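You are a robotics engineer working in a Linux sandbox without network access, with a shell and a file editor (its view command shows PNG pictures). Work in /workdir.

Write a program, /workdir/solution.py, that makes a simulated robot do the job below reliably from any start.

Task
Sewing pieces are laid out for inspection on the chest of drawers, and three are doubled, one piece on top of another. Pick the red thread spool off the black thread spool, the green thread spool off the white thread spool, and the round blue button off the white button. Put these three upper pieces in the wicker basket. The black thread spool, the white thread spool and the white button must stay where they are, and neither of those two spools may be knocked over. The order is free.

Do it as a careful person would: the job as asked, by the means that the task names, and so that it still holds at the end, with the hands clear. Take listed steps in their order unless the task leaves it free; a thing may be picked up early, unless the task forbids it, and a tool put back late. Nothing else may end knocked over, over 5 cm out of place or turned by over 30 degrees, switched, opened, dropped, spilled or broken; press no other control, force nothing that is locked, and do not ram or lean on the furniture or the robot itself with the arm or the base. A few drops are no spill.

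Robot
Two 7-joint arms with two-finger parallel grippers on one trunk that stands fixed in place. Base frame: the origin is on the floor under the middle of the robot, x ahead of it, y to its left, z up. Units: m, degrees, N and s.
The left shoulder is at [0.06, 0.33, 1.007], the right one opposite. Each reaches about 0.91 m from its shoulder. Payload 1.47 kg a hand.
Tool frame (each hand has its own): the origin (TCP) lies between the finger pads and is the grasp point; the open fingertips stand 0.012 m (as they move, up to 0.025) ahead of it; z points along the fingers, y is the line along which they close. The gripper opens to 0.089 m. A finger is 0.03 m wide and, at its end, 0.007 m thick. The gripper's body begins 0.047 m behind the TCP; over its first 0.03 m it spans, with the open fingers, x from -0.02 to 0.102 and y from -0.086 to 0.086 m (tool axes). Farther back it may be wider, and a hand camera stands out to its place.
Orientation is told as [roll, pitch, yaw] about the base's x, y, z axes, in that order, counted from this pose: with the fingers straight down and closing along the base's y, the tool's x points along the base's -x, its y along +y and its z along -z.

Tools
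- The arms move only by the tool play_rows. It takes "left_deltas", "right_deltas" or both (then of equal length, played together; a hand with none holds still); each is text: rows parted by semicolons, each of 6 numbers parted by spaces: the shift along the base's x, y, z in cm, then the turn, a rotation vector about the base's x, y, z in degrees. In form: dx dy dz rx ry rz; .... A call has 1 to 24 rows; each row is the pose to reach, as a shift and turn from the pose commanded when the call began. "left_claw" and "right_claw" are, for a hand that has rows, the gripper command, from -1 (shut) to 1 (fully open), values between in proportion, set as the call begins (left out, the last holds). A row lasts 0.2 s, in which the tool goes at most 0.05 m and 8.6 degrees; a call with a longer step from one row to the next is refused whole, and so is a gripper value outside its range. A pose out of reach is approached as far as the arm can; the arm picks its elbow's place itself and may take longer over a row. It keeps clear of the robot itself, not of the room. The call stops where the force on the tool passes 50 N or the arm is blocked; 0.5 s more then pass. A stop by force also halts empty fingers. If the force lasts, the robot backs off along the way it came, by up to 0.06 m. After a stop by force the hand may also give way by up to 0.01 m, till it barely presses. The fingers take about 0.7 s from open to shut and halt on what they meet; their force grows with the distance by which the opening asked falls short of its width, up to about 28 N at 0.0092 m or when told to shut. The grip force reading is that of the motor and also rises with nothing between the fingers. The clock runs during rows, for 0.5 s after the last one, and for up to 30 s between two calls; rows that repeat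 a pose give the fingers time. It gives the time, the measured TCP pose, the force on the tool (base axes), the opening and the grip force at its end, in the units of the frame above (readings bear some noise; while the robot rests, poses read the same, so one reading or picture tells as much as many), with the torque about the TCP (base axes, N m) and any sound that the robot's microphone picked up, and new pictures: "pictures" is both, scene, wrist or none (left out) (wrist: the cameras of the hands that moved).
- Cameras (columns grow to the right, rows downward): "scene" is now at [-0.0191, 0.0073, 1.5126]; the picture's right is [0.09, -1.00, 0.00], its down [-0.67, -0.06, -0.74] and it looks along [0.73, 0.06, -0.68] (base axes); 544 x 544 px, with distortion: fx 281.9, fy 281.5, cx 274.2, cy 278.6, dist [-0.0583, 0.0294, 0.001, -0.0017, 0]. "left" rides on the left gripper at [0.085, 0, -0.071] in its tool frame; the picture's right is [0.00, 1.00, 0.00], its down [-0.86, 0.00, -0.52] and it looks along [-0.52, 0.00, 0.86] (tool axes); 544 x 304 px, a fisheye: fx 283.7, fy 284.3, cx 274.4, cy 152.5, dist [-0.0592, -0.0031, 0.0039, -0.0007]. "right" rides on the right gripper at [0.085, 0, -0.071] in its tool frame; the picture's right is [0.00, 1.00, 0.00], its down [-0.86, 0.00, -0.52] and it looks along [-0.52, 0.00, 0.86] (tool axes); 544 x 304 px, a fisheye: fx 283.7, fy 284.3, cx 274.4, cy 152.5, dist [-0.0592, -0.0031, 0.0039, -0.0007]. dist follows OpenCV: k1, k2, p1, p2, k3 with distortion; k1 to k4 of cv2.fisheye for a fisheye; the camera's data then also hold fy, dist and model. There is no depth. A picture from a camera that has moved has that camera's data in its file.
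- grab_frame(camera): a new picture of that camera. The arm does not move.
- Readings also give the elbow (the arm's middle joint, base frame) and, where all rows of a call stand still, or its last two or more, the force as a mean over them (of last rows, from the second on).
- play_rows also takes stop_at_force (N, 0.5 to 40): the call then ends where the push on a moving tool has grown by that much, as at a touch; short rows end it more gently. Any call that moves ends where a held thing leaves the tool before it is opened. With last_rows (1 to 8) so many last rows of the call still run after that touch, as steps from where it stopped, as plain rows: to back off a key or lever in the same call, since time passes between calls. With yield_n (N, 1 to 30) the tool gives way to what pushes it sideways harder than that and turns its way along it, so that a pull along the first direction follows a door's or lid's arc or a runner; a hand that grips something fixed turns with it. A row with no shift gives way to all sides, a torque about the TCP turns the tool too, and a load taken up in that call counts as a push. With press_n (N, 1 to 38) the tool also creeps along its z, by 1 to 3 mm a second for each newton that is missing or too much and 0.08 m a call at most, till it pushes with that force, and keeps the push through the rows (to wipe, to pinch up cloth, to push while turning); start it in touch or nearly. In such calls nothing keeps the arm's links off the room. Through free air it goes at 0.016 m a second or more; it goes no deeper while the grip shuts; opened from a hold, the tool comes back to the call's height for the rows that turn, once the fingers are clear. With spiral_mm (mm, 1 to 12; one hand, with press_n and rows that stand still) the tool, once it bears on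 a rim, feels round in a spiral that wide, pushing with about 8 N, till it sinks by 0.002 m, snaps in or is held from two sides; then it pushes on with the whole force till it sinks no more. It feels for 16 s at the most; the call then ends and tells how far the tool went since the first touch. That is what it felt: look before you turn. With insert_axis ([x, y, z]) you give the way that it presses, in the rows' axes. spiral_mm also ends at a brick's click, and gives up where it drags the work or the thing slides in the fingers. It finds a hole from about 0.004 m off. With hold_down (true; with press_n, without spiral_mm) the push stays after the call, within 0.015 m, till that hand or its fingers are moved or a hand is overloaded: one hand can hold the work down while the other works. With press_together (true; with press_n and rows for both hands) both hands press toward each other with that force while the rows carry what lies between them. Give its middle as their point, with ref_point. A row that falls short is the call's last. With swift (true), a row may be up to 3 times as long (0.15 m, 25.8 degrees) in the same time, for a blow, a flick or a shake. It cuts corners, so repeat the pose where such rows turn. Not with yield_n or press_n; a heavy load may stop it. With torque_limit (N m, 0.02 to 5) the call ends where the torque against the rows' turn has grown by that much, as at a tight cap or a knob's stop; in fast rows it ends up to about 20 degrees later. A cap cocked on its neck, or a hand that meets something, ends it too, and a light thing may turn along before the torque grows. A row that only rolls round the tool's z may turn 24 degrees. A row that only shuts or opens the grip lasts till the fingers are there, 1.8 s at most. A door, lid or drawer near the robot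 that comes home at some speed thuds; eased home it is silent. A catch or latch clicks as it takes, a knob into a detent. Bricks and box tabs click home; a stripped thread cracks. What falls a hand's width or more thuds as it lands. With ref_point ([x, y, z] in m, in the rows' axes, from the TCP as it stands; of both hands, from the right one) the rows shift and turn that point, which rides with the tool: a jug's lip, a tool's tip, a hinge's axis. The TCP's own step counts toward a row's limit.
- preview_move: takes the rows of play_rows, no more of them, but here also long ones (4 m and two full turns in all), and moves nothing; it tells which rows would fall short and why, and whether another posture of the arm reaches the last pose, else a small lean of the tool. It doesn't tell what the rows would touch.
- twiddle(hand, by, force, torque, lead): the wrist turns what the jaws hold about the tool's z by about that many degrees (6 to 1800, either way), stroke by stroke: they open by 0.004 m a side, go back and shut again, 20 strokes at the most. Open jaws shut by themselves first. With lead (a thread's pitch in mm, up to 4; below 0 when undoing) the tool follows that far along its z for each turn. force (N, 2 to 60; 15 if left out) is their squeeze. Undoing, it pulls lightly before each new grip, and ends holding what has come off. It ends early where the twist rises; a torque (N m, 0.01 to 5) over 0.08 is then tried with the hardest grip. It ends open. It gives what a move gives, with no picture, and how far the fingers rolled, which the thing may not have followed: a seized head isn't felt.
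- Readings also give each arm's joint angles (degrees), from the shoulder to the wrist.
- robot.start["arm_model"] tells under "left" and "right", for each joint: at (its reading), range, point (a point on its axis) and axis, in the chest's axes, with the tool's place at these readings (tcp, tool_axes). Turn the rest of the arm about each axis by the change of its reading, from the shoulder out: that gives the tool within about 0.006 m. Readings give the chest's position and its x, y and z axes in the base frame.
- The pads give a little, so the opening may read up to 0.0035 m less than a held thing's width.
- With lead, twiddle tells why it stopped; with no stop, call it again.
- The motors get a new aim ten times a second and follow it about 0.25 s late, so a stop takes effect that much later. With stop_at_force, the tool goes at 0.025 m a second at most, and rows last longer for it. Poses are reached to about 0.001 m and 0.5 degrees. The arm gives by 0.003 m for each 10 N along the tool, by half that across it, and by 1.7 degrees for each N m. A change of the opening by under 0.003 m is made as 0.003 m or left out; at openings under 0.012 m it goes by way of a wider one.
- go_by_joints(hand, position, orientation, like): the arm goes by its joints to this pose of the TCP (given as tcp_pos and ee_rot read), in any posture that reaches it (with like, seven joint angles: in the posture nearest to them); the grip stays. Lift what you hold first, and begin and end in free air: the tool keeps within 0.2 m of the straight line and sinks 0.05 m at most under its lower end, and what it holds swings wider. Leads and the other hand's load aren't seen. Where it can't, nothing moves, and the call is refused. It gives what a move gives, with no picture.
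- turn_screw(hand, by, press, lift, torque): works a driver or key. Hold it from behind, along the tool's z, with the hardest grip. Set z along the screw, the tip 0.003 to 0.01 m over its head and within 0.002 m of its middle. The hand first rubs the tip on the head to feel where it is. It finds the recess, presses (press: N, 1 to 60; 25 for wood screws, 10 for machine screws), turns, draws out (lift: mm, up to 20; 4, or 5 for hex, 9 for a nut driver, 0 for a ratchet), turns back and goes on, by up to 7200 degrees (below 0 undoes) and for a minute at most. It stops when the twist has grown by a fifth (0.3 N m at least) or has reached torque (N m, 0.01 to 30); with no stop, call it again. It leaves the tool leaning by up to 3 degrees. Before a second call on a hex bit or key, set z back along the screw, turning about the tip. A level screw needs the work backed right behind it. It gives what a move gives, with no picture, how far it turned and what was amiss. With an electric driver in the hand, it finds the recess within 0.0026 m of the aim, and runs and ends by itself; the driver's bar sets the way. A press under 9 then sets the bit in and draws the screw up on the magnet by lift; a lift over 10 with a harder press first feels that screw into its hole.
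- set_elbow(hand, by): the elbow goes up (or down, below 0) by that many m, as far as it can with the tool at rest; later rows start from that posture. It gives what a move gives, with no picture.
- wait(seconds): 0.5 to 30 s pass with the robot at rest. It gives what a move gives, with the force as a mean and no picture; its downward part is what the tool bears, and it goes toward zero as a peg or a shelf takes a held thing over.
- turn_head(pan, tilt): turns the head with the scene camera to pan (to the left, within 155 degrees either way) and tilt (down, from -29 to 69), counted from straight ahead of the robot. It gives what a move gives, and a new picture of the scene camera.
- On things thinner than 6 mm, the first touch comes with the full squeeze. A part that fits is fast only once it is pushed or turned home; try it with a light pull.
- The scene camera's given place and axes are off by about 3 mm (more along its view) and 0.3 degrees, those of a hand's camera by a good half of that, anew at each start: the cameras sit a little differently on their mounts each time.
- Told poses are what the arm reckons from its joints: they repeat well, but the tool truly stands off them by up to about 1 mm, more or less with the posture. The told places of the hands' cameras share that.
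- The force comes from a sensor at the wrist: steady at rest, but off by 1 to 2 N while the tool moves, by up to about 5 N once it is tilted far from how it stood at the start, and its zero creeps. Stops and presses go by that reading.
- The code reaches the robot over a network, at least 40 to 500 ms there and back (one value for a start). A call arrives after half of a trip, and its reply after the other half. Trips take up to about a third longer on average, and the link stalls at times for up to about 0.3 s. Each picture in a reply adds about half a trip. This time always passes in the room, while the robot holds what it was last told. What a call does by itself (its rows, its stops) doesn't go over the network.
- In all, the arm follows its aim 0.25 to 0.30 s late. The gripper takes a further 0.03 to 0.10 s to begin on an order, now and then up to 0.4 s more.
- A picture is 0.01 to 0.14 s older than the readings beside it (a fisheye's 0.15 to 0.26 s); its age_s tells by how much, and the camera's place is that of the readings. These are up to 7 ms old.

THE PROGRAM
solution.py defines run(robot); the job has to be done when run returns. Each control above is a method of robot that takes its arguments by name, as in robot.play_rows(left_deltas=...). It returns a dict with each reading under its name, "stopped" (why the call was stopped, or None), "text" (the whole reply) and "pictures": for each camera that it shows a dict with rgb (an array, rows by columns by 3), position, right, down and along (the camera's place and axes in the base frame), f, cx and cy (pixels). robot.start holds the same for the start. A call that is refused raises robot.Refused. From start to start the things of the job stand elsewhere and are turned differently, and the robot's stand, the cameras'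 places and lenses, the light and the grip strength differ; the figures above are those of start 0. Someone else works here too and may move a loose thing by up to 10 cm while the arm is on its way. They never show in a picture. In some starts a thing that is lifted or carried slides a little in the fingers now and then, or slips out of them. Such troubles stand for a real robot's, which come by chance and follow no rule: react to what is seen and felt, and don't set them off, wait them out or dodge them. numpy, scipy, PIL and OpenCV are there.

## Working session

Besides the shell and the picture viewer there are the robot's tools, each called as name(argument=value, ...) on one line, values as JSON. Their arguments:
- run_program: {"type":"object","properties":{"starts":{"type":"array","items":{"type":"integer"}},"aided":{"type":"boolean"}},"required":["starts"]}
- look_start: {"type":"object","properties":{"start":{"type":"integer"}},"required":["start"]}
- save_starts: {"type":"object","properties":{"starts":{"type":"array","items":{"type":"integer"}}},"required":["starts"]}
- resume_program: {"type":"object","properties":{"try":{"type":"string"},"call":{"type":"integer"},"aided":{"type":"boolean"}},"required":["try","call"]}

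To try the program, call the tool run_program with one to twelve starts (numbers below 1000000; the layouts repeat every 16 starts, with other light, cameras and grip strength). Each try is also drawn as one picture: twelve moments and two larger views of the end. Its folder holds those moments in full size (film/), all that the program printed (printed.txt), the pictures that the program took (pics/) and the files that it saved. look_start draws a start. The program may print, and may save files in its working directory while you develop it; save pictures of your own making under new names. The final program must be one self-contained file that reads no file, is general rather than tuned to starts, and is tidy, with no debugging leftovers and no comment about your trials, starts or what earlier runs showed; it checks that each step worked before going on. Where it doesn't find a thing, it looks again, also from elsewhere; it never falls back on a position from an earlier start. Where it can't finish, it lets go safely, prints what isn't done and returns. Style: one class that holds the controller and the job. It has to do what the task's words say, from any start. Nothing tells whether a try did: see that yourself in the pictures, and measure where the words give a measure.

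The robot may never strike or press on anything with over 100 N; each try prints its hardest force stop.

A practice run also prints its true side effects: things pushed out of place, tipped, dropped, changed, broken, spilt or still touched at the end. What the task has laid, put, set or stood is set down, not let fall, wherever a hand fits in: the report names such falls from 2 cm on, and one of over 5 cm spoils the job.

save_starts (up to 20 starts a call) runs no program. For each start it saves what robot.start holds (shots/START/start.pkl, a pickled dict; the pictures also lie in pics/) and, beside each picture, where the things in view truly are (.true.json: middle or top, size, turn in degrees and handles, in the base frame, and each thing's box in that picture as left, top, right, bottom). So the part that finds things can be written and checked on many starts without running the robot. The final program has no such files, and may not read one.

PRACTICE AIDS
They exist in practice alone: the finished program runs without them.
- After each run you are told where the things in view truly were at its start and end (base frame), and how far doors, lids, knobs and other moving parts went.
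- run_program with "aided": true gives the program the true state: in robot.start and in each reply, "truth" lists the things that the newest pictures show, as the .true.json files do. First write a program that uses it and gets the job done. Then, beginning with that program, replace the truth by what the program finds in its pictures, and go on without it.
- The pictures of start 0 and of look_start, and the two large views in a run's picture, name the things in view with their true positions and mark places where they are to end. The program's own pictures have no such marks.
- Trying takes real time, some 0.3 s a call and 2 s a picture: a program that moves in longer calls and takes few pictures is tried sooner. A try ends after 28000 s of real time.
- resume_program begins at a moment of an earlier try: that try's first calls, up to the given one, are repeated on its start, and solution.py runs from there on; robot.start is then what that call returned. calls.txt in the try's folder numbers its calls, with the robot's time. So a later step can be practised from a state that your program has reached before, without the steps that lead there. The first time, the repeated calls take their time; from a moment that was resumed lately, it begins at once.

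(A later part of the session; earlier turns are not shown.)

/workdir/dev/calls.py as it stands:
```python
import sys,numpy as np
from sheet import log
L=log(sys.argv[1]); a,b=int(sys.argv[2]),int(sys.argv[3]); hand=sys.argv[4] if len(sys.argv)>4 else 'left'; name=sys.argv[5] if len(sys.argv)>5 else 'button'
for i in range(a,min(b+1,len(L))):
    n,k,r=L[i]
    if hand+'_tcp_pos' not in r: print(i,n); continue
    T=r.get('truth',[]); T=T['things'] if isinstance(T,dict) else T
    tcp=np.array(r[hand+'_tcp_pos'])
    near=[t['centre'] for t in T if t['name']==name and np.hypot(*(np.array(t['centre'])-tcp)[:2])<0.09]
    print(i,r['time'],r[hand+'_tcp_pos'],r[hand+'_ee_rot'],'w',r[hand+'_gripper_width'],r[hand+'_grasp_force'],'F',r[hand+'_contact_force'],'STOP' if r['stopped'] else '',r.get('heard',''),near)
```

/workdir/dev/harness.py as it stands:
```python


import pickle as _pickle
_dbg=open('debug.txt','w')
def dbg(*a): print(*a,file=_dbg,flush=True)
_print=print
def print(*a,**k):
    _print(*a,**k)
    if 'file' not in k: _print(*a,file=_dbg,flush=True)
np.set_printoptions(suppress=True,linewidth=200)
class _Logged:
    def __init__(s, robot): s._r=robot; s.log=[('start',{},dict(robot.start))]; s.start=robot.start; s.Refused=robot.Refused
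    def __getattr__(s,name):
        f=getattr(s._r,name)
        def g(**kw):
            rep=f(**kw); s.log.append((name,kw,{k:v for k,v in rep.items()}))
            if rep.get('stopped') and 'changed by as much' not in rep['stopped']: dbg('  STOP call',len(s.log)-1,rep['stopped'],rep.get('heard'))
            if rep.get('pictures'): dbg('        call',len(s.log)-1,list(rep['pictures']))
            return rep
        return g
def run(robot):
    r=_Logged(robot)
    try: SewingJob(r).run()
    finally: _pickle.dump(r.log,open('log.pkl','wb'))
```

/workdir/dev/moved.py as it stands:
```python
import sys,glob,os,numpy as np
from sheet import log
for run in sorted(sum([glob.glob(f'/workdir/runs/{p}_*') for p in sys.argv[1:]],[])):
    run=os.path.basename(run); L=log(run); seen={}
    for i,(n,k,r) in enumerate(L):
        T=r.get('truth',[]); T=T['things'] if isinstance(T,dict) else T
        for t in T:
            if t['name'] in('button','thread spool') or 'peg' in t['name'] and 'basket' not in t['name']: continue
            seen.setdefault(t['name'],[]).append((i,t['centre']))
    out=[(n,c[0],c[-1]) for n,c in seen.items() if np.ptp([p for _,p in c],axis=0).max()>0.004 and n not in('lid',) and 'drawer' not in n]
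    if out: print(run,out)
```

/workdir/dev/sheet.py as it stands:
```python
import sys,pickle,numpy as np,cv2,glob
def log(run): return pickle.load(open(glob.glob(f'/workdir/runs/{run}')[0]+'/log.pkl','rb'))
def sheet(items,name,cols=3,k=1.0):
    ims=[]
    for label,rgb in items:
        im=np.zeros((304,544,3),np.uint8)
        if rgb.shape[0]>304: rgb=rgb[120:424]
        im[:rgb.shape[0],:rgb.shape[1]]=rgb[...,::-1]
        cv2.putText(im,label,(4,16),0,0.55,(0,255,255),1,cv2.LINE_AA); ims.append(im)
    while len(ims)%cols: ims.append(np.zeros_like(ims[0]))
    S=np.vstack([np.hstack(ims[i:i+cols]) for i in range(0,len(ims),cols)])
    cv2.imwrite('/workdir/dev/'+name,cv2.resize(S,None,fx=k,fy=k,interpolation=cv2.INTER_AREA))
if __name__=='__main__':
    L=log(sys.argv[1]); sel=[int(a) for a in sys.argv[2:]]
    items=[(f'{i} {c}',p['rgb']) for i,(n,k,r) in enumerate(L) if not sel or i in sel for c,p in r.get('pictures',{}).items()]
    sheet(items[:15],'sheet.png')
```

```bash
cd /workdir/dev; for s in 19 22 24; do echo "== $s"; python3 calls.py 011_start$s 7 16 | cut -c1-230; done; python3 moved.py 011
```

```text
== 19
7 20.8 [0.5306, -0.1486, 0.979] [0.0, 4.2, 134.6] w 0.0335 0.1 F [-0.1, 0.3, 0.0]   [[0.532, -0.15, 0.955]]
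8 22.4 [0.531, -0.1487, 0.9791] [0.0, 3.8, 134.6] w 0.0217 26.2 F [-0.1, 0.1, 0.0]   [[0.532, -0.15, 0.955]]
9 23.9 [0.5304, -0.1487, 0.9934] [0.0, 3.8, 134.6] w 0.0217 26.1 F [-0.1, 0.1, 0.1]   [[0.532, -0.15, 0.97]]
10 25.7 [0.531, -0.149, 1.0884] [0.0, 14.0, 134.9] w 0.0217 26.4 F [0.1, 0.2, -0.1]   [[0.535, -0.154, 1.066], [0.532, -0.15, 0.952]]
11 30.2 [0.6626, 0.1327, 1.0878] [0.0, 10.2, 146.9] w 0.0217 26.4 F [0.1, 0.3, -0.1]   [[0.666, 0.13, 1.064]]
12 35.0 [0.663, 0.1321, 1.0077] [0.0, 10.2, 146.9] w 0.0093 0.0 F [0.2, 0.4, 0.1] STOP  [[0.674, 0.14, 0.97]]
13 36.9 [0.6627, 0.1326, 1.0878] [0.0, 10.2, 146.9] w 0.0093 0.1 F [-0.2, 0.1, 0.1]   [[0.674, 0.14, 0.97]]
14 39.7 [0.4603, 0.3293, 1.2202] [-0.3, 67.9, 144.5] w 0.0887 0.1 F [0.6, 0.4, 0.2]   []
15 45.2 [0.6281, -0.1094, 1.088] [-0.1, 35.2, 142.5] w 0.0499 0.1 F [0.2, 0.0, 0.0]   []
16 47.5 [0.6516, -0.1293, 1.0306] [0.0, 35.0, 142.4] w 0.0499 0.1 F [0.4, 0.2, 0.2]   []
== 22
7 20.6 [0.564, -0.1003, 0.9794] [0.1, 2.0, 124.9] w 0.0344 0.0 F [0.0, 0.0, -0.3]   [[0.563, -0.1, 0.955]]
8 21.7 [0.5651, -0.1001, 0.9782] [0.1, 2.0, 124.4] w 0.0344 0.0 F [-0.3, 0.0, -0.4]   [[0.563, -0.1, 0.955]]
9 22.8 [0.5642, -0.1012, 0.9792] [0.1, 2.0, 124.4] w 0.0344 0.1 F [-0.1, 0.0, -0.3]   [[0.563, -0.1, 0.955]]
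10 24.6 [0.5643, -0.1008, 0.9799] [-0.1, 1.9, 124.6] w 0.0216 27.5 F [0.1, 0.1, 1.0]   [[0.562, -0.1, 0.955]]
11 26.1 [0.564, -0.1005, 0.9924] [0.0, 1.9, 124.6] w 0.0104 0.1 F [0.2, -0.2, -0.4] STOP  [[0.572, -0.121, 0.952]]
12 28.1 [0.5642, -0.1009, 1.0885] [0.0, 13.8, 124.5] w 0.0104 0.0 F [0.4, -0.2, 0.3]   [[0.572, -0.121, 0.952]]
13 31.7 [0.4593, 0.3302, 1.2194] [0.1, 67.9, 145.2] w 0.0888 0.1 F [0.9, 0.5, 0.4]   []
14 37.5 [0.5735, -0.1269, 1.0881] [0.1, 24.4, 93.9] w 0.0339 0.1 F [0.3, 0.2, 0.5]   [[0.572, -0.121, 0.952], [0.564, -0.098, 0.952]]
15 40.0 [0.5733, -0.1275, 0.9878] [0.1, 4.0, 93.6] w 0.0339 0.0 F [-0.1, -0.2, -0.1]   [[0.572, -0.121, 0.952], [0.564, -0.098, 0.952]]
16 43.1 [0.5736, -0.1281, 0.9755] [0.0, 4.1, 93.6] w 0.0339 0.1 F [-0.3, 0.0, 0.5] STOP  [[0.572, -0.121, 0.952], [0.564, -0.098, 0.952]]
== 24
7 21.6 [0.5705, -0.0219, 0.9787] [0.2, 1.8, 145.7] w 0.034 0.0 F [0.1, 0.1, 0.1]   [[0.57, -0.023, 0.955]]
8 23.6 [0.5704, -0.0222, 0.979] [0.2, 1.8, 145.7] w 0.0221 23.6 F [0.0, 0.1, 0.3]   [[0.57, -0.022, 0.955]]
9 25.2 [0.5712, -0.0219, 0.9935] [-0.1, 2.1, 145.2] w 0.0221 24.3 F [0.0, -0.1, -0.3]   [[0.571, -0.022, 0.97]]
10 27.2 [0.5698, -0.0216, 1.0877] [-0.1, 4.0, 145.8] w 0.0221 23.1 F [-0.2, 0.3, 0.0]   [[0.571, -0.022, 1.064], [0.57, -0.023, 0.952]]
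11 31.1 [0.5874, 0.1706, 1.0891] [0.1, 9.9, 178.2] w 0.0216 23.9 F [0.1, 0.3, 0.0]   [[0.591, 0.171, 1.065]]
12 34.9 [0.5866, 0.1714, 1.0238] [0.1, 9.7, 178.2] w 0.0099 0.0 F [0.3, 0.1, 0.1] STOP  [[0.577, 0.105, 0.972]]
13 36.6 [0.5866, 0.1715, 1.0886] [0.2, 9.9, 178.2] w 0.0097 0.0 F [0.0, 0.1, 0.2]   [[0.582, 0.107, 0.968]]
14 39.8 [0.46, 0.3292, 1.2197] [-0.3, 68.0, 144.8] w 0.0888 0.0 F [0.2, 0.2, -0.1]   []
15 45.6 [0.6679, 0.0204, 1.088] [0.2, 35.0, 137.5] w 0.0499 0.0 F [0.2, -0.1, 0.3]   []
16 48.1 [0.6917, -0.0034, 1.0313] [-0.2, 34.7, 137.2] w 0.0499 0.0 F [0.0, 0.1, -0.1]   []
```

```bash
cd /workdir/dev; cat > creep.py <<'E'
import sys,glob,os,numpy as np
from scipy.spatial.transform import Rotation as R
from sheet import log
np.set_printoptions(suppress=True,linewidth=220,precision=1)
FD=np.diag([-1.,1,-1])
for run in sorted(sum([glob.glob(f'/workdir/runs/{p}_*') for p in sys.argv[1:]],[]),key=lambda s:(s.split('_')[0],int(s.split('start')[1]))):
    run=os.path.basename(run); L=log(run); out=[]
    for hand in('left','right'):
        cur=[]
        for i,(n,k,r) in enumerate(L):
            if hand+'_tcp_pos' not in r: continue
            held=r[hand+'_grasp_force']>10
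            if held:
                T=r.get('truth',[]); T=T['things'] if isinstance(T,dict) else T
                tcp=np.array(r[hand+'_tcp_pos']); A=R.from_euler('xyz',r[hand+'_ee_rot'],degrees=True).as_matrix()@FD
                nm='button' if r[hand+'_gripper_width']<0.0245 else 'thread spool'
                c=[(np.array(t['centre'])-tcp)@A for t in T if t['name']==nm]
                c=[v for v in c if np.linalg.norm(v)<0.04]
                if c: cur.append((i,nm,min(c,key=np.linalg.norm)*1000,r[hand+'_gripper_width']*1000,r[hand+'_grasp_force']))
            elif cur:
                lost='LOST' if r[hand+'_gripper_width']<0.018 else ''
                P=np.array([c[2] for c in cur])
                if cur[0][1]=='button': out.append(f"B z={P[:,2]} w={np.array([c[3] for c in cur])} F{cur[0][4]:.0f} {lost}")
                else: out.append(f"S d={(P[-1]-P[0])}{lost}")
                cur=[]
    print(run,' | '.join(out))
E
python3 creep.py 008 010 011
```

```text
008_start0 B z=[23.7 23.9 23.9 23.5 23.2 24.2] w=[21.6 21.6 21.6 21.6 21.6 21.6] F28  | S d=[-0.2  0.6  0.5] | S d=[ 0.3 -0.1  0.7]
008_start1 B z=[22.9 23.5 23.2 23.1 22.9 23.4] w=[22. 22. 22. 22. 22. 22.] F24  | S d=[-0.2 -0.   0.6] | S d=[-0.4 -0.3 -0.1]
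008_start2 S d=[-0.7 -0.1  0.4] | S d=[-0.3  0.   0.8]
008_start3 B z=[24.4 23.8 24.1 24.  24.2 24.4] w=[21.6 21.6 21.6 21.6 21.6 21.6] F26  | S d=[-0.   0.3  0.9] | S d=[-0.1 -0.   0.4]
008_start4 B z=[25.  25.  24.4 24.4 23.9 24.7] w=[22.1 22.1 22.1 22.1 22.1 22.1] F26  | S d=[-0.5 -0.4  0.2] | S d=[-0.4 -0.1  0.7]
008_start5 B z=[24.4 23.9 24.3 24.6 24.2 24.7] w=[22. 22. 22. 22. 22. 22.] F28  | S d=[-0.1  0.1  0.3] | S d=[ 0.3 -0.   0.2]
010_start2 B z=[23.1 23.  22.9 22.5 22.6 22.9] w=[22.  22.  22.  21.6 21.6 21.6] F28  | S d=[-1.1  1.  -0.3] | S d=[0.1 0.1 0.8]
010_start6 B z=[22.3 23.5 23.1] w=[22. 22. 22.] F27 LOST | B z=[23.2 23.4 23.2 23.  23.7 23.6] w=[21.5 21.5 21.5 21.5 21.5 21.5] F28  | S d=[1.  0.4 0.9] | S d=[-0.9 -0.1  0.3]
010_start7 B z=[23.2 23.  22.6 22.6 22.9 22.7] w=[21.6 21.6 21.6 21.6 21.6 21.6] F20  | S d=[-0.3  0.5  0.6] | S d=[-0.4  0.6  0.4]
010_start8 B z=[23.6 23.  22.8 23.  22.6 23.6] w=[22.  22.  22.  21.7 21.7 21.7] F28  | S d=[-0.5  0.1  1.1] | S d=[-0.9  0.5  1. ]
010_start9 B z=[23.3 23.2 23.1] w=[21.5 21.5 21.5] F28 LOST | B z=[23.3 23.3 23.5 24.2 24.4 24.7] w=[21.5 21.5 21.2 21.2 21.2 21.2] F28  | S d=[-0.9 -0.   1.5] | S d=[-1.5 -0.2  0.1]
010_start10 B z=[23.6 23.1 22.9 23.2 23.1 22.5] w=[21.6 21.6 21.6 21.6 21.6 21.6] F24  | S d=[-0.4  0.5  0.2] | S d=[ 0.1 -0.3  0.6]
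010_start11 B z=[23.4 22.8 22.9 22.6 22.8 22.4] w=[21.6 21.6 21.6 21.6 21.6 21.6] F28  | S d=[-0.8 -0.5 -0.1] | S d=[0.1 0.2 0.1]
010_start12 B z=[24.1 23.7 23.4 23.7 23.5 23.2] w=[22. 22. 22. 22. 22. 22.] F28  | S d=[ 0.5 -0.1  0.6] | S d=[ 0.5 -0.2  0.4]
010_start13 B z=[23.1 22.7 23.3 22.3 23.1 22.8] w=[22.1 22.1 22.1 22.1 22.1 22.1] F25  | S d=[ 0.4 -0.2  0.4] | S d=[ 0.3 -0.5  1. ]
010_start14 B z=[20.5 20.5 19.7 19.5 20.4 20.4] w=[22. 22. 22. 22. 22. 22.] F28  | S d=[-0.6  0.4  0.8] | S d=[0.  0.2 0.2]
010_start15 B z=[22.9 22.9 25.1 24.3 25.1 25. ] w=[21.7 21.7 21.7 21.7 21.7 21.7] F27  | S d=[0.7 0.9 1.1] | S d=[-0.8  0.  -0.3]
011_start16 B z=[23.8 23.2 23.3 23.8 22.9 23.3] w=[21.6 21.6 21.6 21.6 21.6 21.6] F27  | S d=[ 0.3 -0.3  0.6] | S d=[-0.5 -0.4 -0.6]
011_start17 B z=[24.3 24.  24.4 23.5 24.5 23.9 23.6] w=[21.8 21.8 21.8 21.8 21.8 21.8 21.8] F28  | S d=[-0.1 -0.4  0.6] | S d=[-0.2 -0.4  0.8]
011_start18 B z=[24.1 24.  23.8 23.7 23.6 23.9] w=[22.  22.  21.6 21.6 21.2 21.2] F25  | S d=[-0.8 -0.   0.2] | S d=[-0.9  0.1  0.5]
011_start19 B z=[24.2 23.5 23.3 24.2] w=[21.7 21.7 21.7 21.7] F26 LOST | S d=[-0.5  0.5 -0.1] | S d=[-1.2 -0.8 -0.3]
011_start20 B z=[23.6 23.5 23.2 23.4 22.7 23.7] w=[22. 22. 22. 22. 22. 22.] F28  | S d=[ 0.2 -0.4  0.8] | S d=[-1.4  0.3 -0.4]
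011_start21 B z=[24.5 23.6 24.1 24.3 23.7 24.2] w=[22.1 22.1 22.1 22.1 22.1 22.1] F28  | S d=[-0.4 -0.3  0.6] | S d=[ 0.3  0.  -0. ]
011_start22 B z=[24.8] w=[21.6] F28 LOST | B z=[23.7 23.5 24.1 23.8 24.3 23.8] w=[21.6 21.6 21.6 21.6 21.6 21.6] F28  | S d=[-0.2  0.   0.2] | S d=[-0.9 -0.6  0.6]
011_start23 B z=[24.  23.6 23.9 23.3 23.4 23.3] w=[21.5 21.5 21.5 21.5 21.5 21.5] F28  | S d=[0.2 0.5 0.5] | S d=[-0.4 -0.2  0.6]
011_start24 B z=[24.  23.5 23.7 24.4] w=[22.1 22.1 22.1 21.6] F24 LOST | S d=[0.1 0.1 0.9] | S d=[-0.2  0.3  0.7]
011_start25 B z=[24.7 24.5 24.1 24.1 24.1 24. ] w=[21.6 21.6 21.6 21.1 21.1 21.1] F28  | S d=[-0.3  0.8  0.5] | S d=[-0.5  0.1  1.1]
011_start26 B z=[24.6 24.  24.9 24.4 23.8 24.2] w=[21.5 21.5 21.5 21.5 21.5 21.5] F28  | S d=[-1.1 -0.3  0.4] | S d=[ 0.6 -0.1  0.8]
011_start27 B z=[24.2 24.1 23.8 24.1 23.5 23.6] w=[22.1 22.1 22.1 22.1 22.1 22.1] F28  | S d=[0.1 0.3 0.5] | S d=[ 0.2 -0.2  0. ]
```

```bash
cd /workdir/dev; python3 - <<'E'
from sheet import log
import numpy as np,cv2
L=log('011_start24')
T=L[11][2]['truth']; T=T['things'] if isinstance(T,dict) else T
print([t for t in T if t['name']=='button'])
ims=[]
for run,calls in [('011_start24',(10,11)),('011_start19',(10,11)),('011_start18',(13,14)),('010_start15',None),('011_start16',None),('011_start25',None)]:
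    L=log(run)
    if calls is None: calls=[i for i,(n,k,r) in enumerate(L) if 'left' in r.get('pictures',{}) and r['left_grasp_force']>10][:2]
    for c in calls:
        im=L[c][2]['pictures']['left']['rgb'][75:155,215:335,::-1]
        im=cv2.resize(im,None,fx=3,fy=3,interpolation=cv2.INTER_CUBIC)
        cv2.putText(im,f'{run[4:]} {c}',(4,16),0,0.55,(0,255,255),1,cv2.LINE_AA); ims.append(im)
cv2.imwrite('sheet.png',np.vstack([np.hstack(ims[i:i+4]) for i in range(0,12,4)]))
E
```

```text
[{'name': 'button', 'centre': [0.591, 0.171, 1.065], 'size': [0.022, 0.021, 0.004], 'yaw': -158.0, 'tilt': 8, 'foot_top_z': [1.062, 1.069]}, {'name': 'button', 'centre': [0.57, -0.023, 0.952], 'size': [0.022, 0.021, 0.004], 'yaw': -180.0, 'tilt': 0, 'foot_top_z': [0.95, 0.953]}]
```

View /workdir/dev/sheet.png

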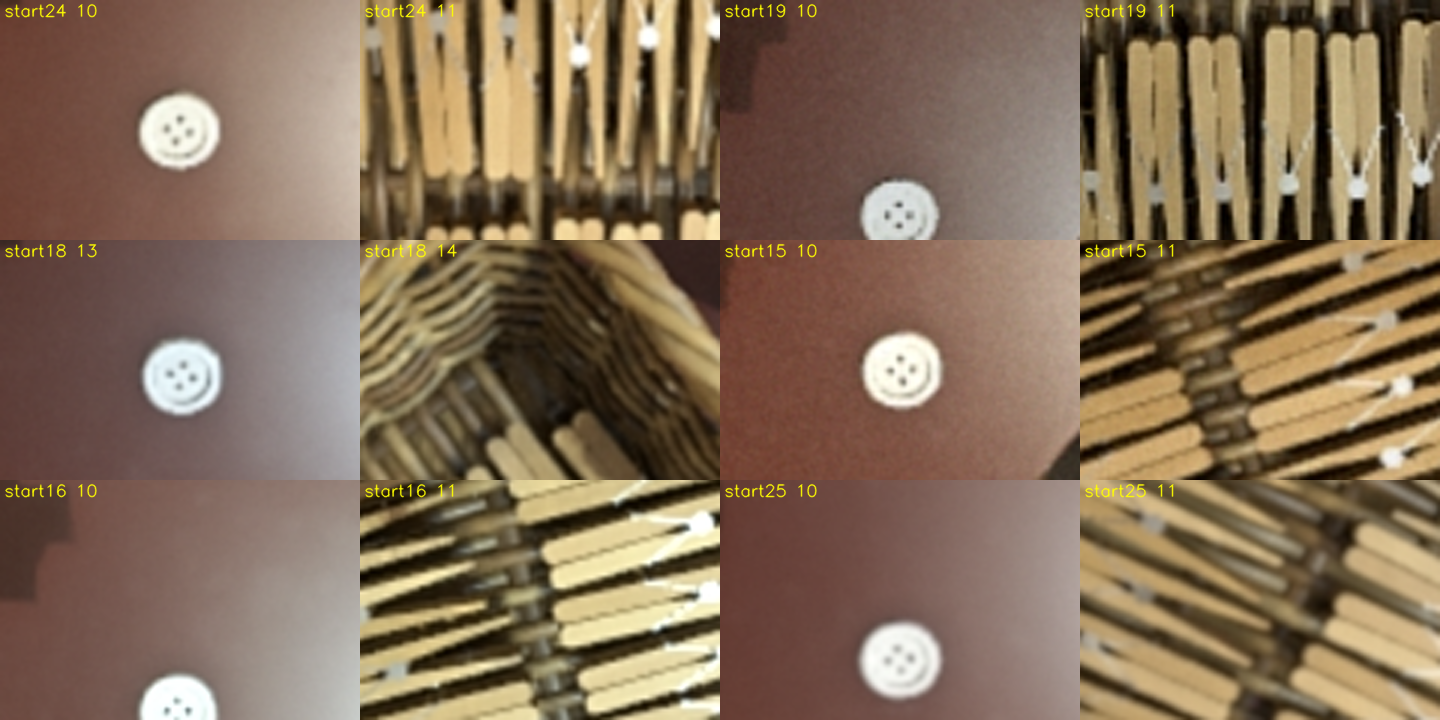

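```bash
cd /workdir/dev; cat > creep2.py <<'E'
import sys,glob,os,numpy as np
from scipy.spatial.transform import Rotation as R
from sheet import log
np.set_printoptions(suppress=True,linewidth=220,precision=1)
FD=np.diag([-1.,1,-1])
for run in sorted(sum([glob.glob(f'/workdir/runs/{p}_*') for p in sys.argv[1:]],[]),key=lambda s:(s.split('_')[0],int(s.split('start')[1]))):
    run=os.path.basename(run); L=log(run); hand='left'; cur=[]
    for i,(n,k,r) in enumerate(L):
        if hand+'_tcp_pos' not in r: continue
        if r[hand+'_grasp_force']>10 and r[hand+'_gripper_width']<0.0245:
            T=r.get('truth',[]); T=T['things'] if isinstance(T,dict) else T
            tcp=np.array(r[hand+'_tcp_pos']); A=R.from_euler('xyz',r[hand+'_ee_rot'],degrees=True).as_matrix()@FD
            c=[((np.array(t['centre'])-tcp)@A,t) for t in T if t['name']=='button']
            c=[v for v in c if np.linalg.norm(v[0])<0.04]
            if c:
                v,t=min(c,key=lambda v:np.linalg.norm(v[0])); e=r[hand+'_ee_rot']
                cur.append(f"[x{v[0]*1000:.0f} z{v[2]*1000:.1f} w{r[hand+'_gripper_width']*1000:.1f} y{(t['yaw']-e[2])%180:.0f} t{t['tilt']}/{e[1]:.0f}]")
        elif cur:
            print(run[4:].replace('start',''),''.join(cur[:5]),'LOST' if r[hand+'_gripper_width']<0.018 else ''); cur=[]
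E
python3 creep2.py 010 011
python3 - <<'E'
from sheet import log
import numpy as np,cv2
ims=[]
for run,calls in [('011_start24',(10,11)),('011_start19',(10,11)),('011_start18',(13,14)),('010_start15',None),('011_start16',None),('011_start25',None)]:
    L=log(run)
    if calls is None: calls=[i for i,(n,k,r) in enumerate(L) if 'left' in r.get('pictures',{}) and r['left_grasp_force']>10][:2]
    for c in calls:
        im=L[c][2]['pictures']['left']['rgb'][165:245,215:335,::-1]
        im=cv2.resize(im,None,fx=3,fy=3,interpolation=cv2.INTER_CUBIC)
        cv2.putText(im,f'{run[4:]} {c}',(4,16),0,0.55,(0,255,255),1,cv2.LINE_AA); ims.append(im)
cv2.imwrite('sheet.png',np.vstack([np.hstack(ims[i:i+4]) for i in range(0,12,4)]))
E
```

```text
2 [x-1 z23.1 w22.0 y34 t0/2][x-1 z23.0 w22.0 y34 t1/2][x-1 z22.9 w22.0 y34 t1/4][x-1 z22.5 w21.6 y21 t8/10][x-1 z22.6 w21.6 y20 t8/10] 
6 [x-0 z22.3 w22.0 y40 t0/2][x-0 z23.5 w22.0 y40 t0/2][x-0 z23.1 w22.0 y40 t10/12] LOST
6 [x-11 z23.2 w21.5 y46 t180/2][x-11 z23.4 w21.5 y47 t180/2][x-11 z23.2 w21.5 y48 t168/14][x-11 z23.0 w21.5 y47 t172/10][x-11 z23.7 w21.5 y47 t172/10] 
7 [x-1 z23.2 w21.6 y30 t0/2][x-1 z23.0 w21.6 y30 t0/2][x-1 z22.6 w21.6 y30 t0/2][x-1 z22.6 w21.6 y34 t28/30][x-2 z22.9 w21.6 y34 t28/30] 
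8 [x-2 z23.6 w22.0 y34 t0/2][x-2 z23.0 w22.0 y34 t0/2][x-2 z22.8 w22.0 y34 t2/4][x-1 z23.0 w21.7 y24 t8/10][x-1 z22.6 w21.7 y24 t8/10] 
9 [x2 z23.3 w21.5 y53 t0/2][x2 z23.2 w21.5 y53 t0/2][x2 z23.1 w21.5 y53 t8/10] LOST
9 [x-7 z23.3 w21.5 y28 t180/2][x-8 z23.3 w21.5 y28 t180/2][x-8 z23.5 w21.2 y26 t176/6][x-7 z24.2 w21.2 y26 t167/15][x-7 z24.4 w21.2 y26 t167/15] 
10 [x-3 z23.6 w21.6 y78 t0/2][x-3 z23.1 w21.6 y77 t1/2][x-2 z22.9 w21.6 y77 t2/4][x-2 z23.2 w21.6 y78 t7/10][x-3 z23.1 w21.6 y78 t8/10] 
11 [x-2 z23.4 w21.6 y55 t0/2][x-1 z22.8 w21.6 y55 t0/2][x-1 z22.9 w21.6 y56 t12/14][x-2 z22.6 w21.6 y56 t8/10][x-1 z22.8 w21.6 y55 t8/10] 
12 [x-2 z24.1 w22.0 y62 t0/2][x-2 z23.7 w22.0 y62 t0/2][x-2 z23.4 w22.0 y62 t10/12][x-2 z23.7 w22.0 y61 t8/10][x-2 z23.5 w22.0 y61 t8/10] 
13 [x1 z23.1 w22.1 y33 t0/2][x2 z22.7 w22.1 y33 t0/2][x2 z23.3 w22.1 y33 t1/2][x2 z22.3 w22.1 y33 t8/10][x2 z23.1 w22.1 y33 t8/10] 
14 [x-2 z20.5 w22.0 y61 t10/2][x-2 z20.5 w22.0 y61 t9/2][x-2 z19.7 w22.0 y63 t14/12][x-2 z19.5 w22.0 y70 t35/35][x-2 z20.4 w22.0 y69 t35/35] 
15 [x-1 z22.9 w21.7 y53 t0/2][x-1 z22.9 w21.7 y53 t0/2][x-1 z25.1 w21.7 y52 t2/4][x-2 z24.3 w21.7 y52 t13/15][x-2 z25.1 w21.7 y52 t13/15] 
16 [x-2 z23.8 w21.6 y45 t0/4][x-2 z23.2 w21.6 y45 t1/4][x-1 z23.3 w21.6 y46 t12/16][x-2 z23.8 w21.6 y46 t6/10][x-2 z22.9 w21.6 y46 t6/10] 
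17 [x0 z24.3 w21.8 y37 t0/2][x-0 z24.0 w21.8 y37 t1/2][x0 z24.4 w21.8 y37 t6/8][x-0 z23.5 w21.8 y38 t15/17][x-0 z24.5 w21.8 y39 t23/25] 
18 [x1 z24.1 w22.0 y34 t0/2][x1 z24.0 w22.0 y34 t1/2][x1 z23.8 w21.6 y22 t2/4][x0 z23.7 w21.6 y28 t33/35][x1 z23.6 w21.2 y29 t33/35] 
19 [x0 z24.2 w21.7 y45 t0/4][x0 z23.5 w21.7 y45 t0/4][x1 z23.3 w21.7 y46 t10/14][x0 z24.2 w21.7 y50 t7/10] LOST
20 [x1 z23.6 w22.0 y38 t0/8][x0 z23.5 w22.0 y38 t0/8][x1 z23.2 w22.0 y39 t12/20][x0 z23.4 w22.0 y38 t2/10][x0 z22.7 w22.0 y38 t2/10] 
21 [x-1 z24.5 w22.1 y36 t0/2][x-1 z23.6 w22.1 y35 t0/2][x-1 z24.1 w22.1 y36 t4/6][x-1 z24.3 w22.1 y36 t8/10][x-0 z23.7 w22.1 y36 t8/10] 
22 [x-3 z24.8 w21.6 y54 t1/2] LOST
22 [x-9 z23.7 w21.6 y71 t0/4][x-9 z23.5 w21.6 y72 t1/4][x-9 z24.1 w21.6 y72 t20/24][x-10 z23.8 w21.6 y74 t6/10][x-11 z24.3 w21.6 y74 t6/10] 
23 [x-1 z24.0 w21.5 y30 t0/2][x-2 z23.6 w21.5 y30 t0/2][x-1 z23.9 w21.5 y30 t0/2][x-1 z23.3 w21.5 y35 t33/35][x-2 z23.4 w21.5 y34 t32/35] 
24 [x-1 z24.0 w22.1 y34 t0/2][x-1 z23.5 w22.1 y34 t0/2][x-0 z23.7 w22.1 y34 t2/4][x-1 z24.4 w21.6 y24 t8/10] LOST
25 [x-1 z24.7 w21.6 y52 t0/2][x-0 z24.5 w21.6 y52 t0/2][x0 z24.1 w21.6 y52 t7/9][x0 z24.1 w21.1 y52 t8/10][x0 z24.1 w21.1 y52 t8/10] 
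26 [x2 z24.6 w21.5 y78 t0/2][x2 z24.0 w21.5 y78 t1/2][x2 z24.9 w21.5 y78 t2/4][x2 z24.4 w21.5 y78 t8/10][x2 z23.8 w21.5 y78 t8/10] 
27 [x-0 z24.2 w22.1 y40 t0/2][x0 z24.1 w22.1 y40 t0/2][x1 z23.8 w22.1 y40 t11/14][x1 z24.1 w22.1 y40 t8/10][x0 z23.5 w22.1 y40 t8/10] 
```

View /workdir/dev/sheet.png

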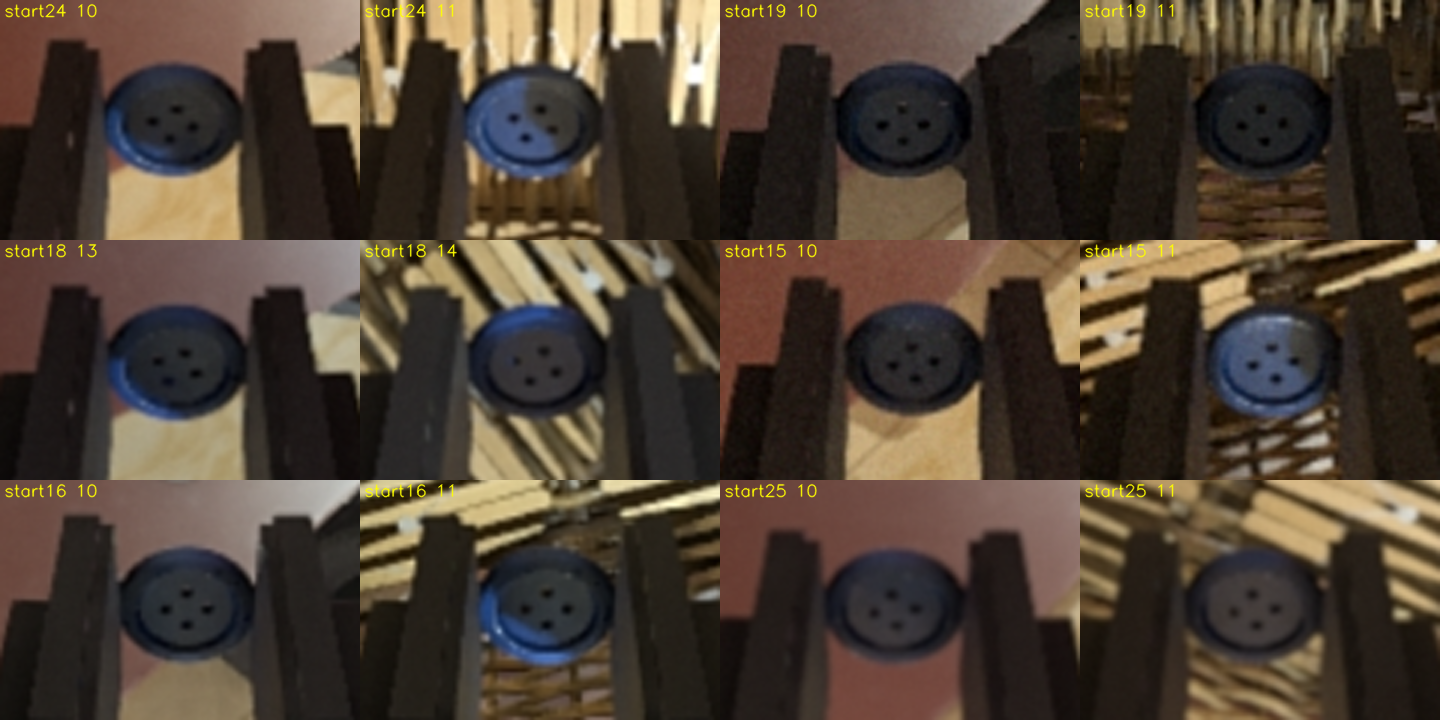

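```bash
cd /workdir; (cat dev/job.py; echo 'UPPER = {k: UPPER[k] for k in ("red", "green", "blue")}'; cat dev/harness.py) > solution.py
```

```text
(no output)
```

run_program(starts=[6,9,19,24], aided=true)

```text
start 6: the program ran to its end; ended at 114 s after 41 calls; force stops 0; side effects: none; picture: runs/012_start6/film.png
truly, at the start (base frame, m): button middle [0.563, -0.1, 0.955], turned 180.0 degrees; peg basket middle [0.686, 0.202, 0.99], turned 159.0 degrees; thread spool middle [0.683, -0.08, 1.014], turned 180.0 degrees; thread spool middle [0.683, -0.18, 1.014], turned 180.0 degrees; thread spool middle [0.683, -0.08, 0.971], turned 180.0 degrees; thread spool middle [0.683, -0.18, 0.971], turned 180.0 degrees; clothes peg middle [0.634, 0.179, 0.963], turned -21.0 degrees; sprung jaw of the clothes peg middle [0.64, 0.188, 0.963], turned to -0.0 degrees (shut 0.0, open 16.0); clothes peg middle [0.637, 0.196, 0.963], turned -19.0 degrees; sprung jaw of the clothes peg middle [0.647, 0.204, 0.963], turned to -0.0 degrees (shut 0.0, open 16.0); clothes peg middle [0.645, 0.212, 0.963], turned -22.0 degrees; sprung jaw of the clothes peg middle [0.652, 0.22, 0.963], turned to -0.0 degrees (shut 0.0, open 16.0); clothes peg middle [0.649, 0.229, 0.963], turned -19.0 degrees; broken half button middle [0.585, -0.193, 0.952], turned -150.0 degrees; sprung jaw of the clothes peg middle [0.658, 0.236, 0.963], turned to -0.0 degrees (shut 0.0, open 16.0); clothes peg middle [0.655, 0.256, 0.963], turned 160.0 degrees
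truly, at the end (base frame, m): button middle [0.674, 0.241, 0.97], turned -100.0 degrees; peg basket middle [0.686, 0.202, 0.99], turned 159.0 degrees; thread spool middle [0.719, 0.189, 0.989], turned -161.0 degrees; thread spool middle [0.631, 0.223, 0.989], turned -153.0 degrees; thread spool middle [0.683, -0.08, 0.971], turned 180.0 degrees; thread spool middle [0.683, -0.18, 0.971], turned -180.0 degrees; button middle [0.563, -0.1, 0.952], turned 180.0 degrees; lint roller middle [0.627, -0.379, 0.976], turned -80.0 degrees; roll of the lint roller middle [0.636, -0.432, 0.976], turned to -0.0 degrees (shut 0.0, open 360.0); sprung jaw of the clothes peg middle [0.652, 0.264, 0.963], turned to -0.0 degrees (shut 0.0, open 16.0); clothes peg middle [0.655, 0.256, 0.963], turned 160.0 degrees; clothes peg middle [0.665, 0.27, 0.963], turned 158.0 degrees; sprung jaw of the clothes peg middle [0.663, 0.279, 0.963], turned to -0.0 degrees (shut 0.0, open 16.0); clothes peg middle [0.655, 0.245, 0.963], turned -22.0 degrees; sprung jaw of the clothes peg middle [0.658, 0.236, 0.963], turned to -0.0 degrees (shut 0.0, open 16.0); clothes peg middle [0.649, 0.228, 0.963], turned -19.0 degrees
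truly, parts that move: sprung jaw of the clothes peg turns from 0 (shut) to 16 (open) degrees: -0 at the start, -0 to -0 on the way, -0 at the end; sprung jaw of the clothes peg turns from 0 (shut) to 16 (open) degrees: -0 at the start, -0 to -0 on the way, -0 at the end; sprung jaw of the clothes peg turns from 0 (shut) to 16 (open) degrees: -0 at the start, -0 to -0 on the way, -0 at the end; sprung jaw of the clothes peg turns from 0 (shut) to 16 (open) degrees: -0 at the start, -0 to -0 on the way, -0 at the end; roll of the lint roller turns from 0 (shut) to 360 (open) degrees: -0 at the start, -0 to -0 on the way, -0 at the end; sprung jaw of the clothes peg turns from 0 (shut) to 16 (open) degrees: -0 at the start, -0 to -0 on the way, -0 at the end; sprung jaw of the clothes peg turns from 0 (shut) to 16 (open) degrees: -0 at the start, -0 to -0 on the way, -0 at the end; sprung jaw of the clothes peg turns from 0 (shut) to 16 (open) degrees: -0 at the start, -0 to -0 on the way, -0 at the end
Done: all three upper pieces are in the basket.

start 9: the program ran to its end; ended at 118 s after 42 calls; force stops 0; side effects: none; picture: runs/012_start9/film.png
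truly, at the start (base frame, m): button middle [0.57, -0.074, 0.955], turned 180.0 degrees; peg basket middle [0.647, 0.175, 0.99], turned -161.0 degrees; thread spool middle [0.69, -0.054, 1.014], turned 180.0 degrees; thread spool middle [0.69, -0.154, 1.014], turned 180.0 degrees; thread spool middle [0.69, -0.054, 0.971], turned 180.0 degrees; thread spool middle [0.69, -0.154, 0.971], turned 180.0 degrees; clothes peg middle [0.587, 0.214, 0.963], turned -162.0 degrees; sprung jaw of the clothes peg middle [0.579, 0.218, 0.963], turned to -0.0 degrees (shut 0.0, open 16.0); clothes peg middle [0.595, 0.187, 0.963], turned 18.0 degrees; sprung jaw of the clothes peg middle [0.603, 0.183, 0.963], turned to -0.0 degrees (shut 0.0, open 16.0); sprung jaw of the clothes peg middle [0.616, 0.105, 0.963], turned to -0.0 degrees (shut 0.0, open 16.0); clothes peg middle [0.601, 0.171, 0.963], turned 22.0 degrees; sprung jaw of the clothes peg middle [0.609, 0.167, 0.963], turned to -0.0 degrees (shut 0.0, open 16.0)
truly, at the end (base frame, m): button middle [0.647, 0.174, 0.97], turned -126.0 degrees; peg basket middle [0.647, 0.175, 0.99], turned -161.0 degrees; thread spool middle [0.688, 0.192, 0.989], turned 168.0 degrees; thread spool middle [0.595, 0.163, 0.989], turned -163.0 degrees; thread spool middle [0.69, -0.055, 0.971], turned 180.0 degrees; thread spool middle [0.69, -0.154, 0.971], turned -180.0 degrees; button middle [0.57, -0.074, 0.952], turned 180.0 degrees; lint roller middle [0.577, -0.379, 0.976], turned -80.0 degrees; roll of the lint roller middle [0.586, -0.432, 0.976], turned to -0.0 degrees (shut 0.0, open 360.0); sprung jaw of the clothes peg middle [0.581, 0.2, 0.963], turned to -0.0 degrees (shut 0.0, open 16.0); clothes peg middle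 [0.589, 0.196, 0.963], turned -160.0 degrees; clothes peg middle [0.595, 0.187, 0.963], turned 18.0 degrees; sprung jaw of the clothes peg middle [0.603, 0.183, 0.963], turned to -0.0 degrees (shut 0.0, open 16.0); clothes peg middle [0.601, 0.171, 0.963], turned 22.0 degrees; sprung jaw of the clothes peg middle [0.609, 0.167, 0.963], turned to -0.0 degrees (shut 0.0, open 16.0); clothes peg middle [0.671, 0.25, 0.963], turned 20.0 degrees
truly, parts that move: sprung jaw of the clothes peg turns from 0 (shut) to 16 (open) degrees: -0 at the start, -0 to -0 on the way, -0 at the end; sprung jaw of the clothes peg turns from 0 (shut) to 16 (open) degrees: -0 at the start, -0 to -0 on the way, -0 at the end; sprung jaw of the clothes peg turns from 0 (shut) to 16 (open) degrees: -0 at the start, -0 to -0 on the way, -0 at the end; sprung jaw of the clothes peg turns from 0 (shut) to 16 (open) degrees: -0 at the start, -0 to -0 on the way, -0 at the end; roll of the lint roller turns from 0 (shut) to 360 (open) degrees: -0 at the start, -0 to -0 on the way, -0 at the end; sprung jaw of the clothes peg turns from 0 (shut) to 16 (open) degrees: -0 at the start, -0 to -0 on the way, -0 at the end; sprung jaw of the clothes peg turns from 0 (shut) to 16 (open) degrees: -0 at the start, -0 to -0 on the way, -0 at the end; sprung jaw of the clothes peg turns from 0 (shut) to 16 (open) degrees: -0 at the start, -0 to -0 on the way, -0 at the end
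Done: all three upper pieces are in the basket.

start 19: the program ran to its end; ended at 115 s after 44 calls; force stops 0; side effects: none; picture: runs/012_start19/film.png
truly, at the start (base frame, m): button middle [0.532, -0.15, 0.955], turned 180.0 degrees; peg basket middle [0.708, 0.105, 0.99], turned 148.0 degrees; thread spool middle [0.652, -0.13, 1.014], turned 180.0 degrees; thread spool middle [0.652, -0.23, 1.014], turned 180.0 degrees; thread spool middle [0.652, -0.13, 0.971], turned 180.0 degrees; thread spool middle [0.652, -0.23, 0.971], turned 180.0 degrees; clothes peg middle [0.653, 0.093, 0.963], turned -32.0 degrees; sprung jaw of the clothes peg middle [0.66, 0.1, 0.963], turned to -0.0 degrees (shut 0.0, open 16.0); clothes peg middle [0.659, 0.109, 0.963], turned -30.0 degrees; sprung jaw of the clothes peg middle [0.67, 0.114, 0.963], turned to -0.0 degrees (shut 0.0, open 16.0); clothes peg middle [0.669, 0.123, 0.963], turned -33.0 degrees; broken half button middle [0.554, -0.243, 0.952], turned -150.0 degrees; sprung jaw of the clothes peg middle [0.678, 0.129, 0.963], turned to -0.0 degrees (shut 0.0, open 16.0); clothes peg middle [0.677, 0.138, 0.963], turned -30.0 degrees; clothes peg middle [0.688, 0.164, 0.963], turned 149.0 degrees; sprung jaw of the clothes peg middle [0.687, 0.144, 0.963], turned to -0.0 degrees (shut 0.0, open 16.0)
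truly, at the end (base frame, m): button middle [0.7, 0.144, 0.97], turned -115.0 degrees; peg basket middle [0.708, 0.105, 0.99], turned 148.0 degrees; thread spool middle [0.652, 0.134, 0.989], turned -161.0 degrees; thread spool middle [0.735, 0.085, 0.989], turned -157.0 degrees; thread spool middle [0.652, -0.13, 0.971], turned -180.0 degrees; thread spool middle [0.652, -0.23, 0.971], turned -180.0 degrees; button middle [0.532, -0.15, 0.952], turned 180.0 degrees; lint roller middle [0.577, -0.429, 0.976], turned -80.0 degrees; roll of the lint roller middle [0.586, -0.482, 0.976], turned to -0.0 degrees (shut 0.0, open 360.0); broken half button middle [0.554, -0.243, 0.952], turned -150.0 degrees; button middle [0.657, -0.352, 0.952], turned -130.0 degrees; button middle [0.652, -0.322, 0.952], turned -80.0 degrees; sprung jaw of the clothes peg middle [0.687, 0.173, 0.963], turned to -0.0 degrees (shut 0.0, open 16.0); clothes peg middle [0.688, 0.164, 0.963], turned 149.0 degrees; clothes peg middle [0.701, 0.176, 0.963], turned 146.0 degrees; sprung jaw of the clothes peg middle [0.7, 0.185, 0.963], turned to -0.0 degrees (shut 0.0, open 16.0)
truly, parts that move: sprung jaw of the clothes peg turns from 0 (shut) to 16 (open) degrees: -0 at the start, -0 to -0 on the way, -0 at the end; sprung jaw of the clothes peg turns from 0 (shut) to 16 (open) degrees: -0 at the start, -0 to -0 on the way, -0 at the end; sprung jaw of the clothes peg turns from 0 (shut) to 16 (open) degrees: -0 at the start, -0 to -0 on the way, -0 at the end; sprung jaw of the clothes peg turns from 0 (shut) to 16 (open) degrees: -0 at the start, -0 to -0 on the way, -0 at the end; roll of the lint roller turns from 0 (shut) to 360 (open) degrees: -0 at the start, -0 to -0 on the way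, -0 at the end; sprung jaw of the clothes peg turns from 0 (shut) to 16 (open) degrees: -0 at the start, -0 to -0 on the way, -0 at the end; sprung jaw of the clothes peg turns from 0 (shut) to 16 (open) degrees: -0 at the start, -0 to -0 on the way, -0 at the end; sprung jaw of the clothes peg turns from 0 (shut) to 16 (open) degrees: -0 at the start, -0 to -0 on the way, -0 at the end
Done: all three upper pieces are in the basket.

start 24: the program ran to its end; ended at 112 s after 42 calls; force stops 0; side effects: none; picture: runs/012_start24/film.png
truly, at the start (base frame, m): button middle [0.57, -0.023, 0.955], turned 180.0 degrees; peg basket middle [0.589, 0.168, 0.99], turned 178.0 degrees; thread spool middle [0.69, -0.003, 1.014], turned 180.0 degrees; thread spool middle [0.69, -0.103, 1.014], turned 180.0 degrees; thread spool middle [0.69, -0.003, 0.971], turned 180.0 degrees; thread spool middle [0.69, -0.103, 0.971], turned -180.0 degrees; sprung jaw of the clothes peg middle [0.535, 0.114, 0.963], turned to -0.0 degrees (shut 0.0, open 16.0); clothes peg middle [0.541, 0.107, 0.963], turned 179.0 degrees; sprung jaw of the clothes peg middle [0.55, 0.14, 0.963], turned to -0.0 degrees (shut 0.0, open 16.0); clothes peg middle [0.544, 0.147, 0.963], turned 1.0 degrees; sprung jaw of the clothes peg middle [0.553, 0.123, 0.963], turned to -0.0 degrees (shut 0.0, open 16.0); clothes peg middle [0.548, 0.13, 0.963], turned -2.0 degrees; sprung jaw of the clothes peg middle [0.552, 0.157, 0.963], turned to -0.0 degrees (shut 0.0, open 16.0); clothes peg middle [0.542, 0.209, 0.963], turned 179.0 degrees; clothes peg middle [0.546, 0.164, 0.963], turned -3.0 degrees; sprung jaw of the clothes peg middle [0.551, 0.174, 0.963], turned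 to -0.0 degrees (shut 0.0, open 16.0)
truly, at the end (base frame, m): button middle [0.592, 0.171, 0.969], turned -148.0 degrees; peg basket middle [0.589, 0.168, 0.99], turned 178.0 degrees; thread spool middle [0.637, 0.173, 0.989], turned -155.0 degrees; thread spool middle [0.518, 0.173, 0.989], turned -156.0 degrees; thread spool middle [0.69, -0.003, 0.971], turned -180.0 degrees; thread spool middle [0.69, -0.103, 0.971], turned -180.0 degrees; button middle [0.57, -0.023, 0.952], turned -180.0 degrees; lint roller middle [0.577, -0.379, 0.976], turned -80.0 degrees; roll of the lint roller middle [0.586, -0.432, 0.976], turned to -0.0 degrees (shut 0.0, open 360.0); sprung jaw of the clothes peg middle [0.541, 0.233, 0.963], turned to -0.0 degrees (shut 0.0, open 16.0); clothes peg middle [0.547, 0.226, 0.963], turned 177.0 degrees; sprung jaw of the clothes peg middle [0.536, 0.216, 0.963], turned to -0.0 degrees (shut 0.0, open 16.0); clothes peg middle [0.542, 0.209, 0.963], turned 179.0 degrees; clothes peg middle [0.545, 0.198, 0.963], turned -3.0 degrees; sprung jaw of the clothes peg middle [0.551, 0.191, 0.963], turned to -0.0 degrees (shut 0.0, open 16.0); clothes peg middle [0.545, 0.181, 0.963], turned 1.0 degrees
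truly, parts that move: sprung jaw of the clothes peg turns from 0 (shut) to 16 (open) degrees: -0 at the start, -0 to -0 on the way, -0 at the end; sprung jaw of the clothes peg turns from 0 (shut) to 16 (open) degrees: -0 at the start, -0 to -0 on the way, -0 at the end; sprung jaw of the clothes peg turns from 0 (shut) to 16 (open) degrees: -0 at the start, -0 to -0 on the way, -0 at the end; sprung jaw of the clothes peg turns from 0 (shut) to 16 (open) degrees: -0 at the start, -0 to -0 on the way, -0 at the end; sprung jaw of the clothes peg turns from 0 (shut) to 16 (open) degrees: -0 at the start, -0 to -0 on the way, -0 at the end; sprung jaw of the clothes peg turns from 0 (shut) to 16 (open) degrees: -0 at the start, -0 to -0 on the way, -0 at the end; sprung jaw of the clothes peg turns from 0 (shut) to 16 (open) degrees: -0 at the start, -0 to -0 on the way, -0 at the end; sprung jaw of the clothes peg turns from 0 (shut) to 16 (open) degrees: -0 at the start, -0 to -0 on the way, -0 at the end
Done: all three upper pieces are in the basket.
```

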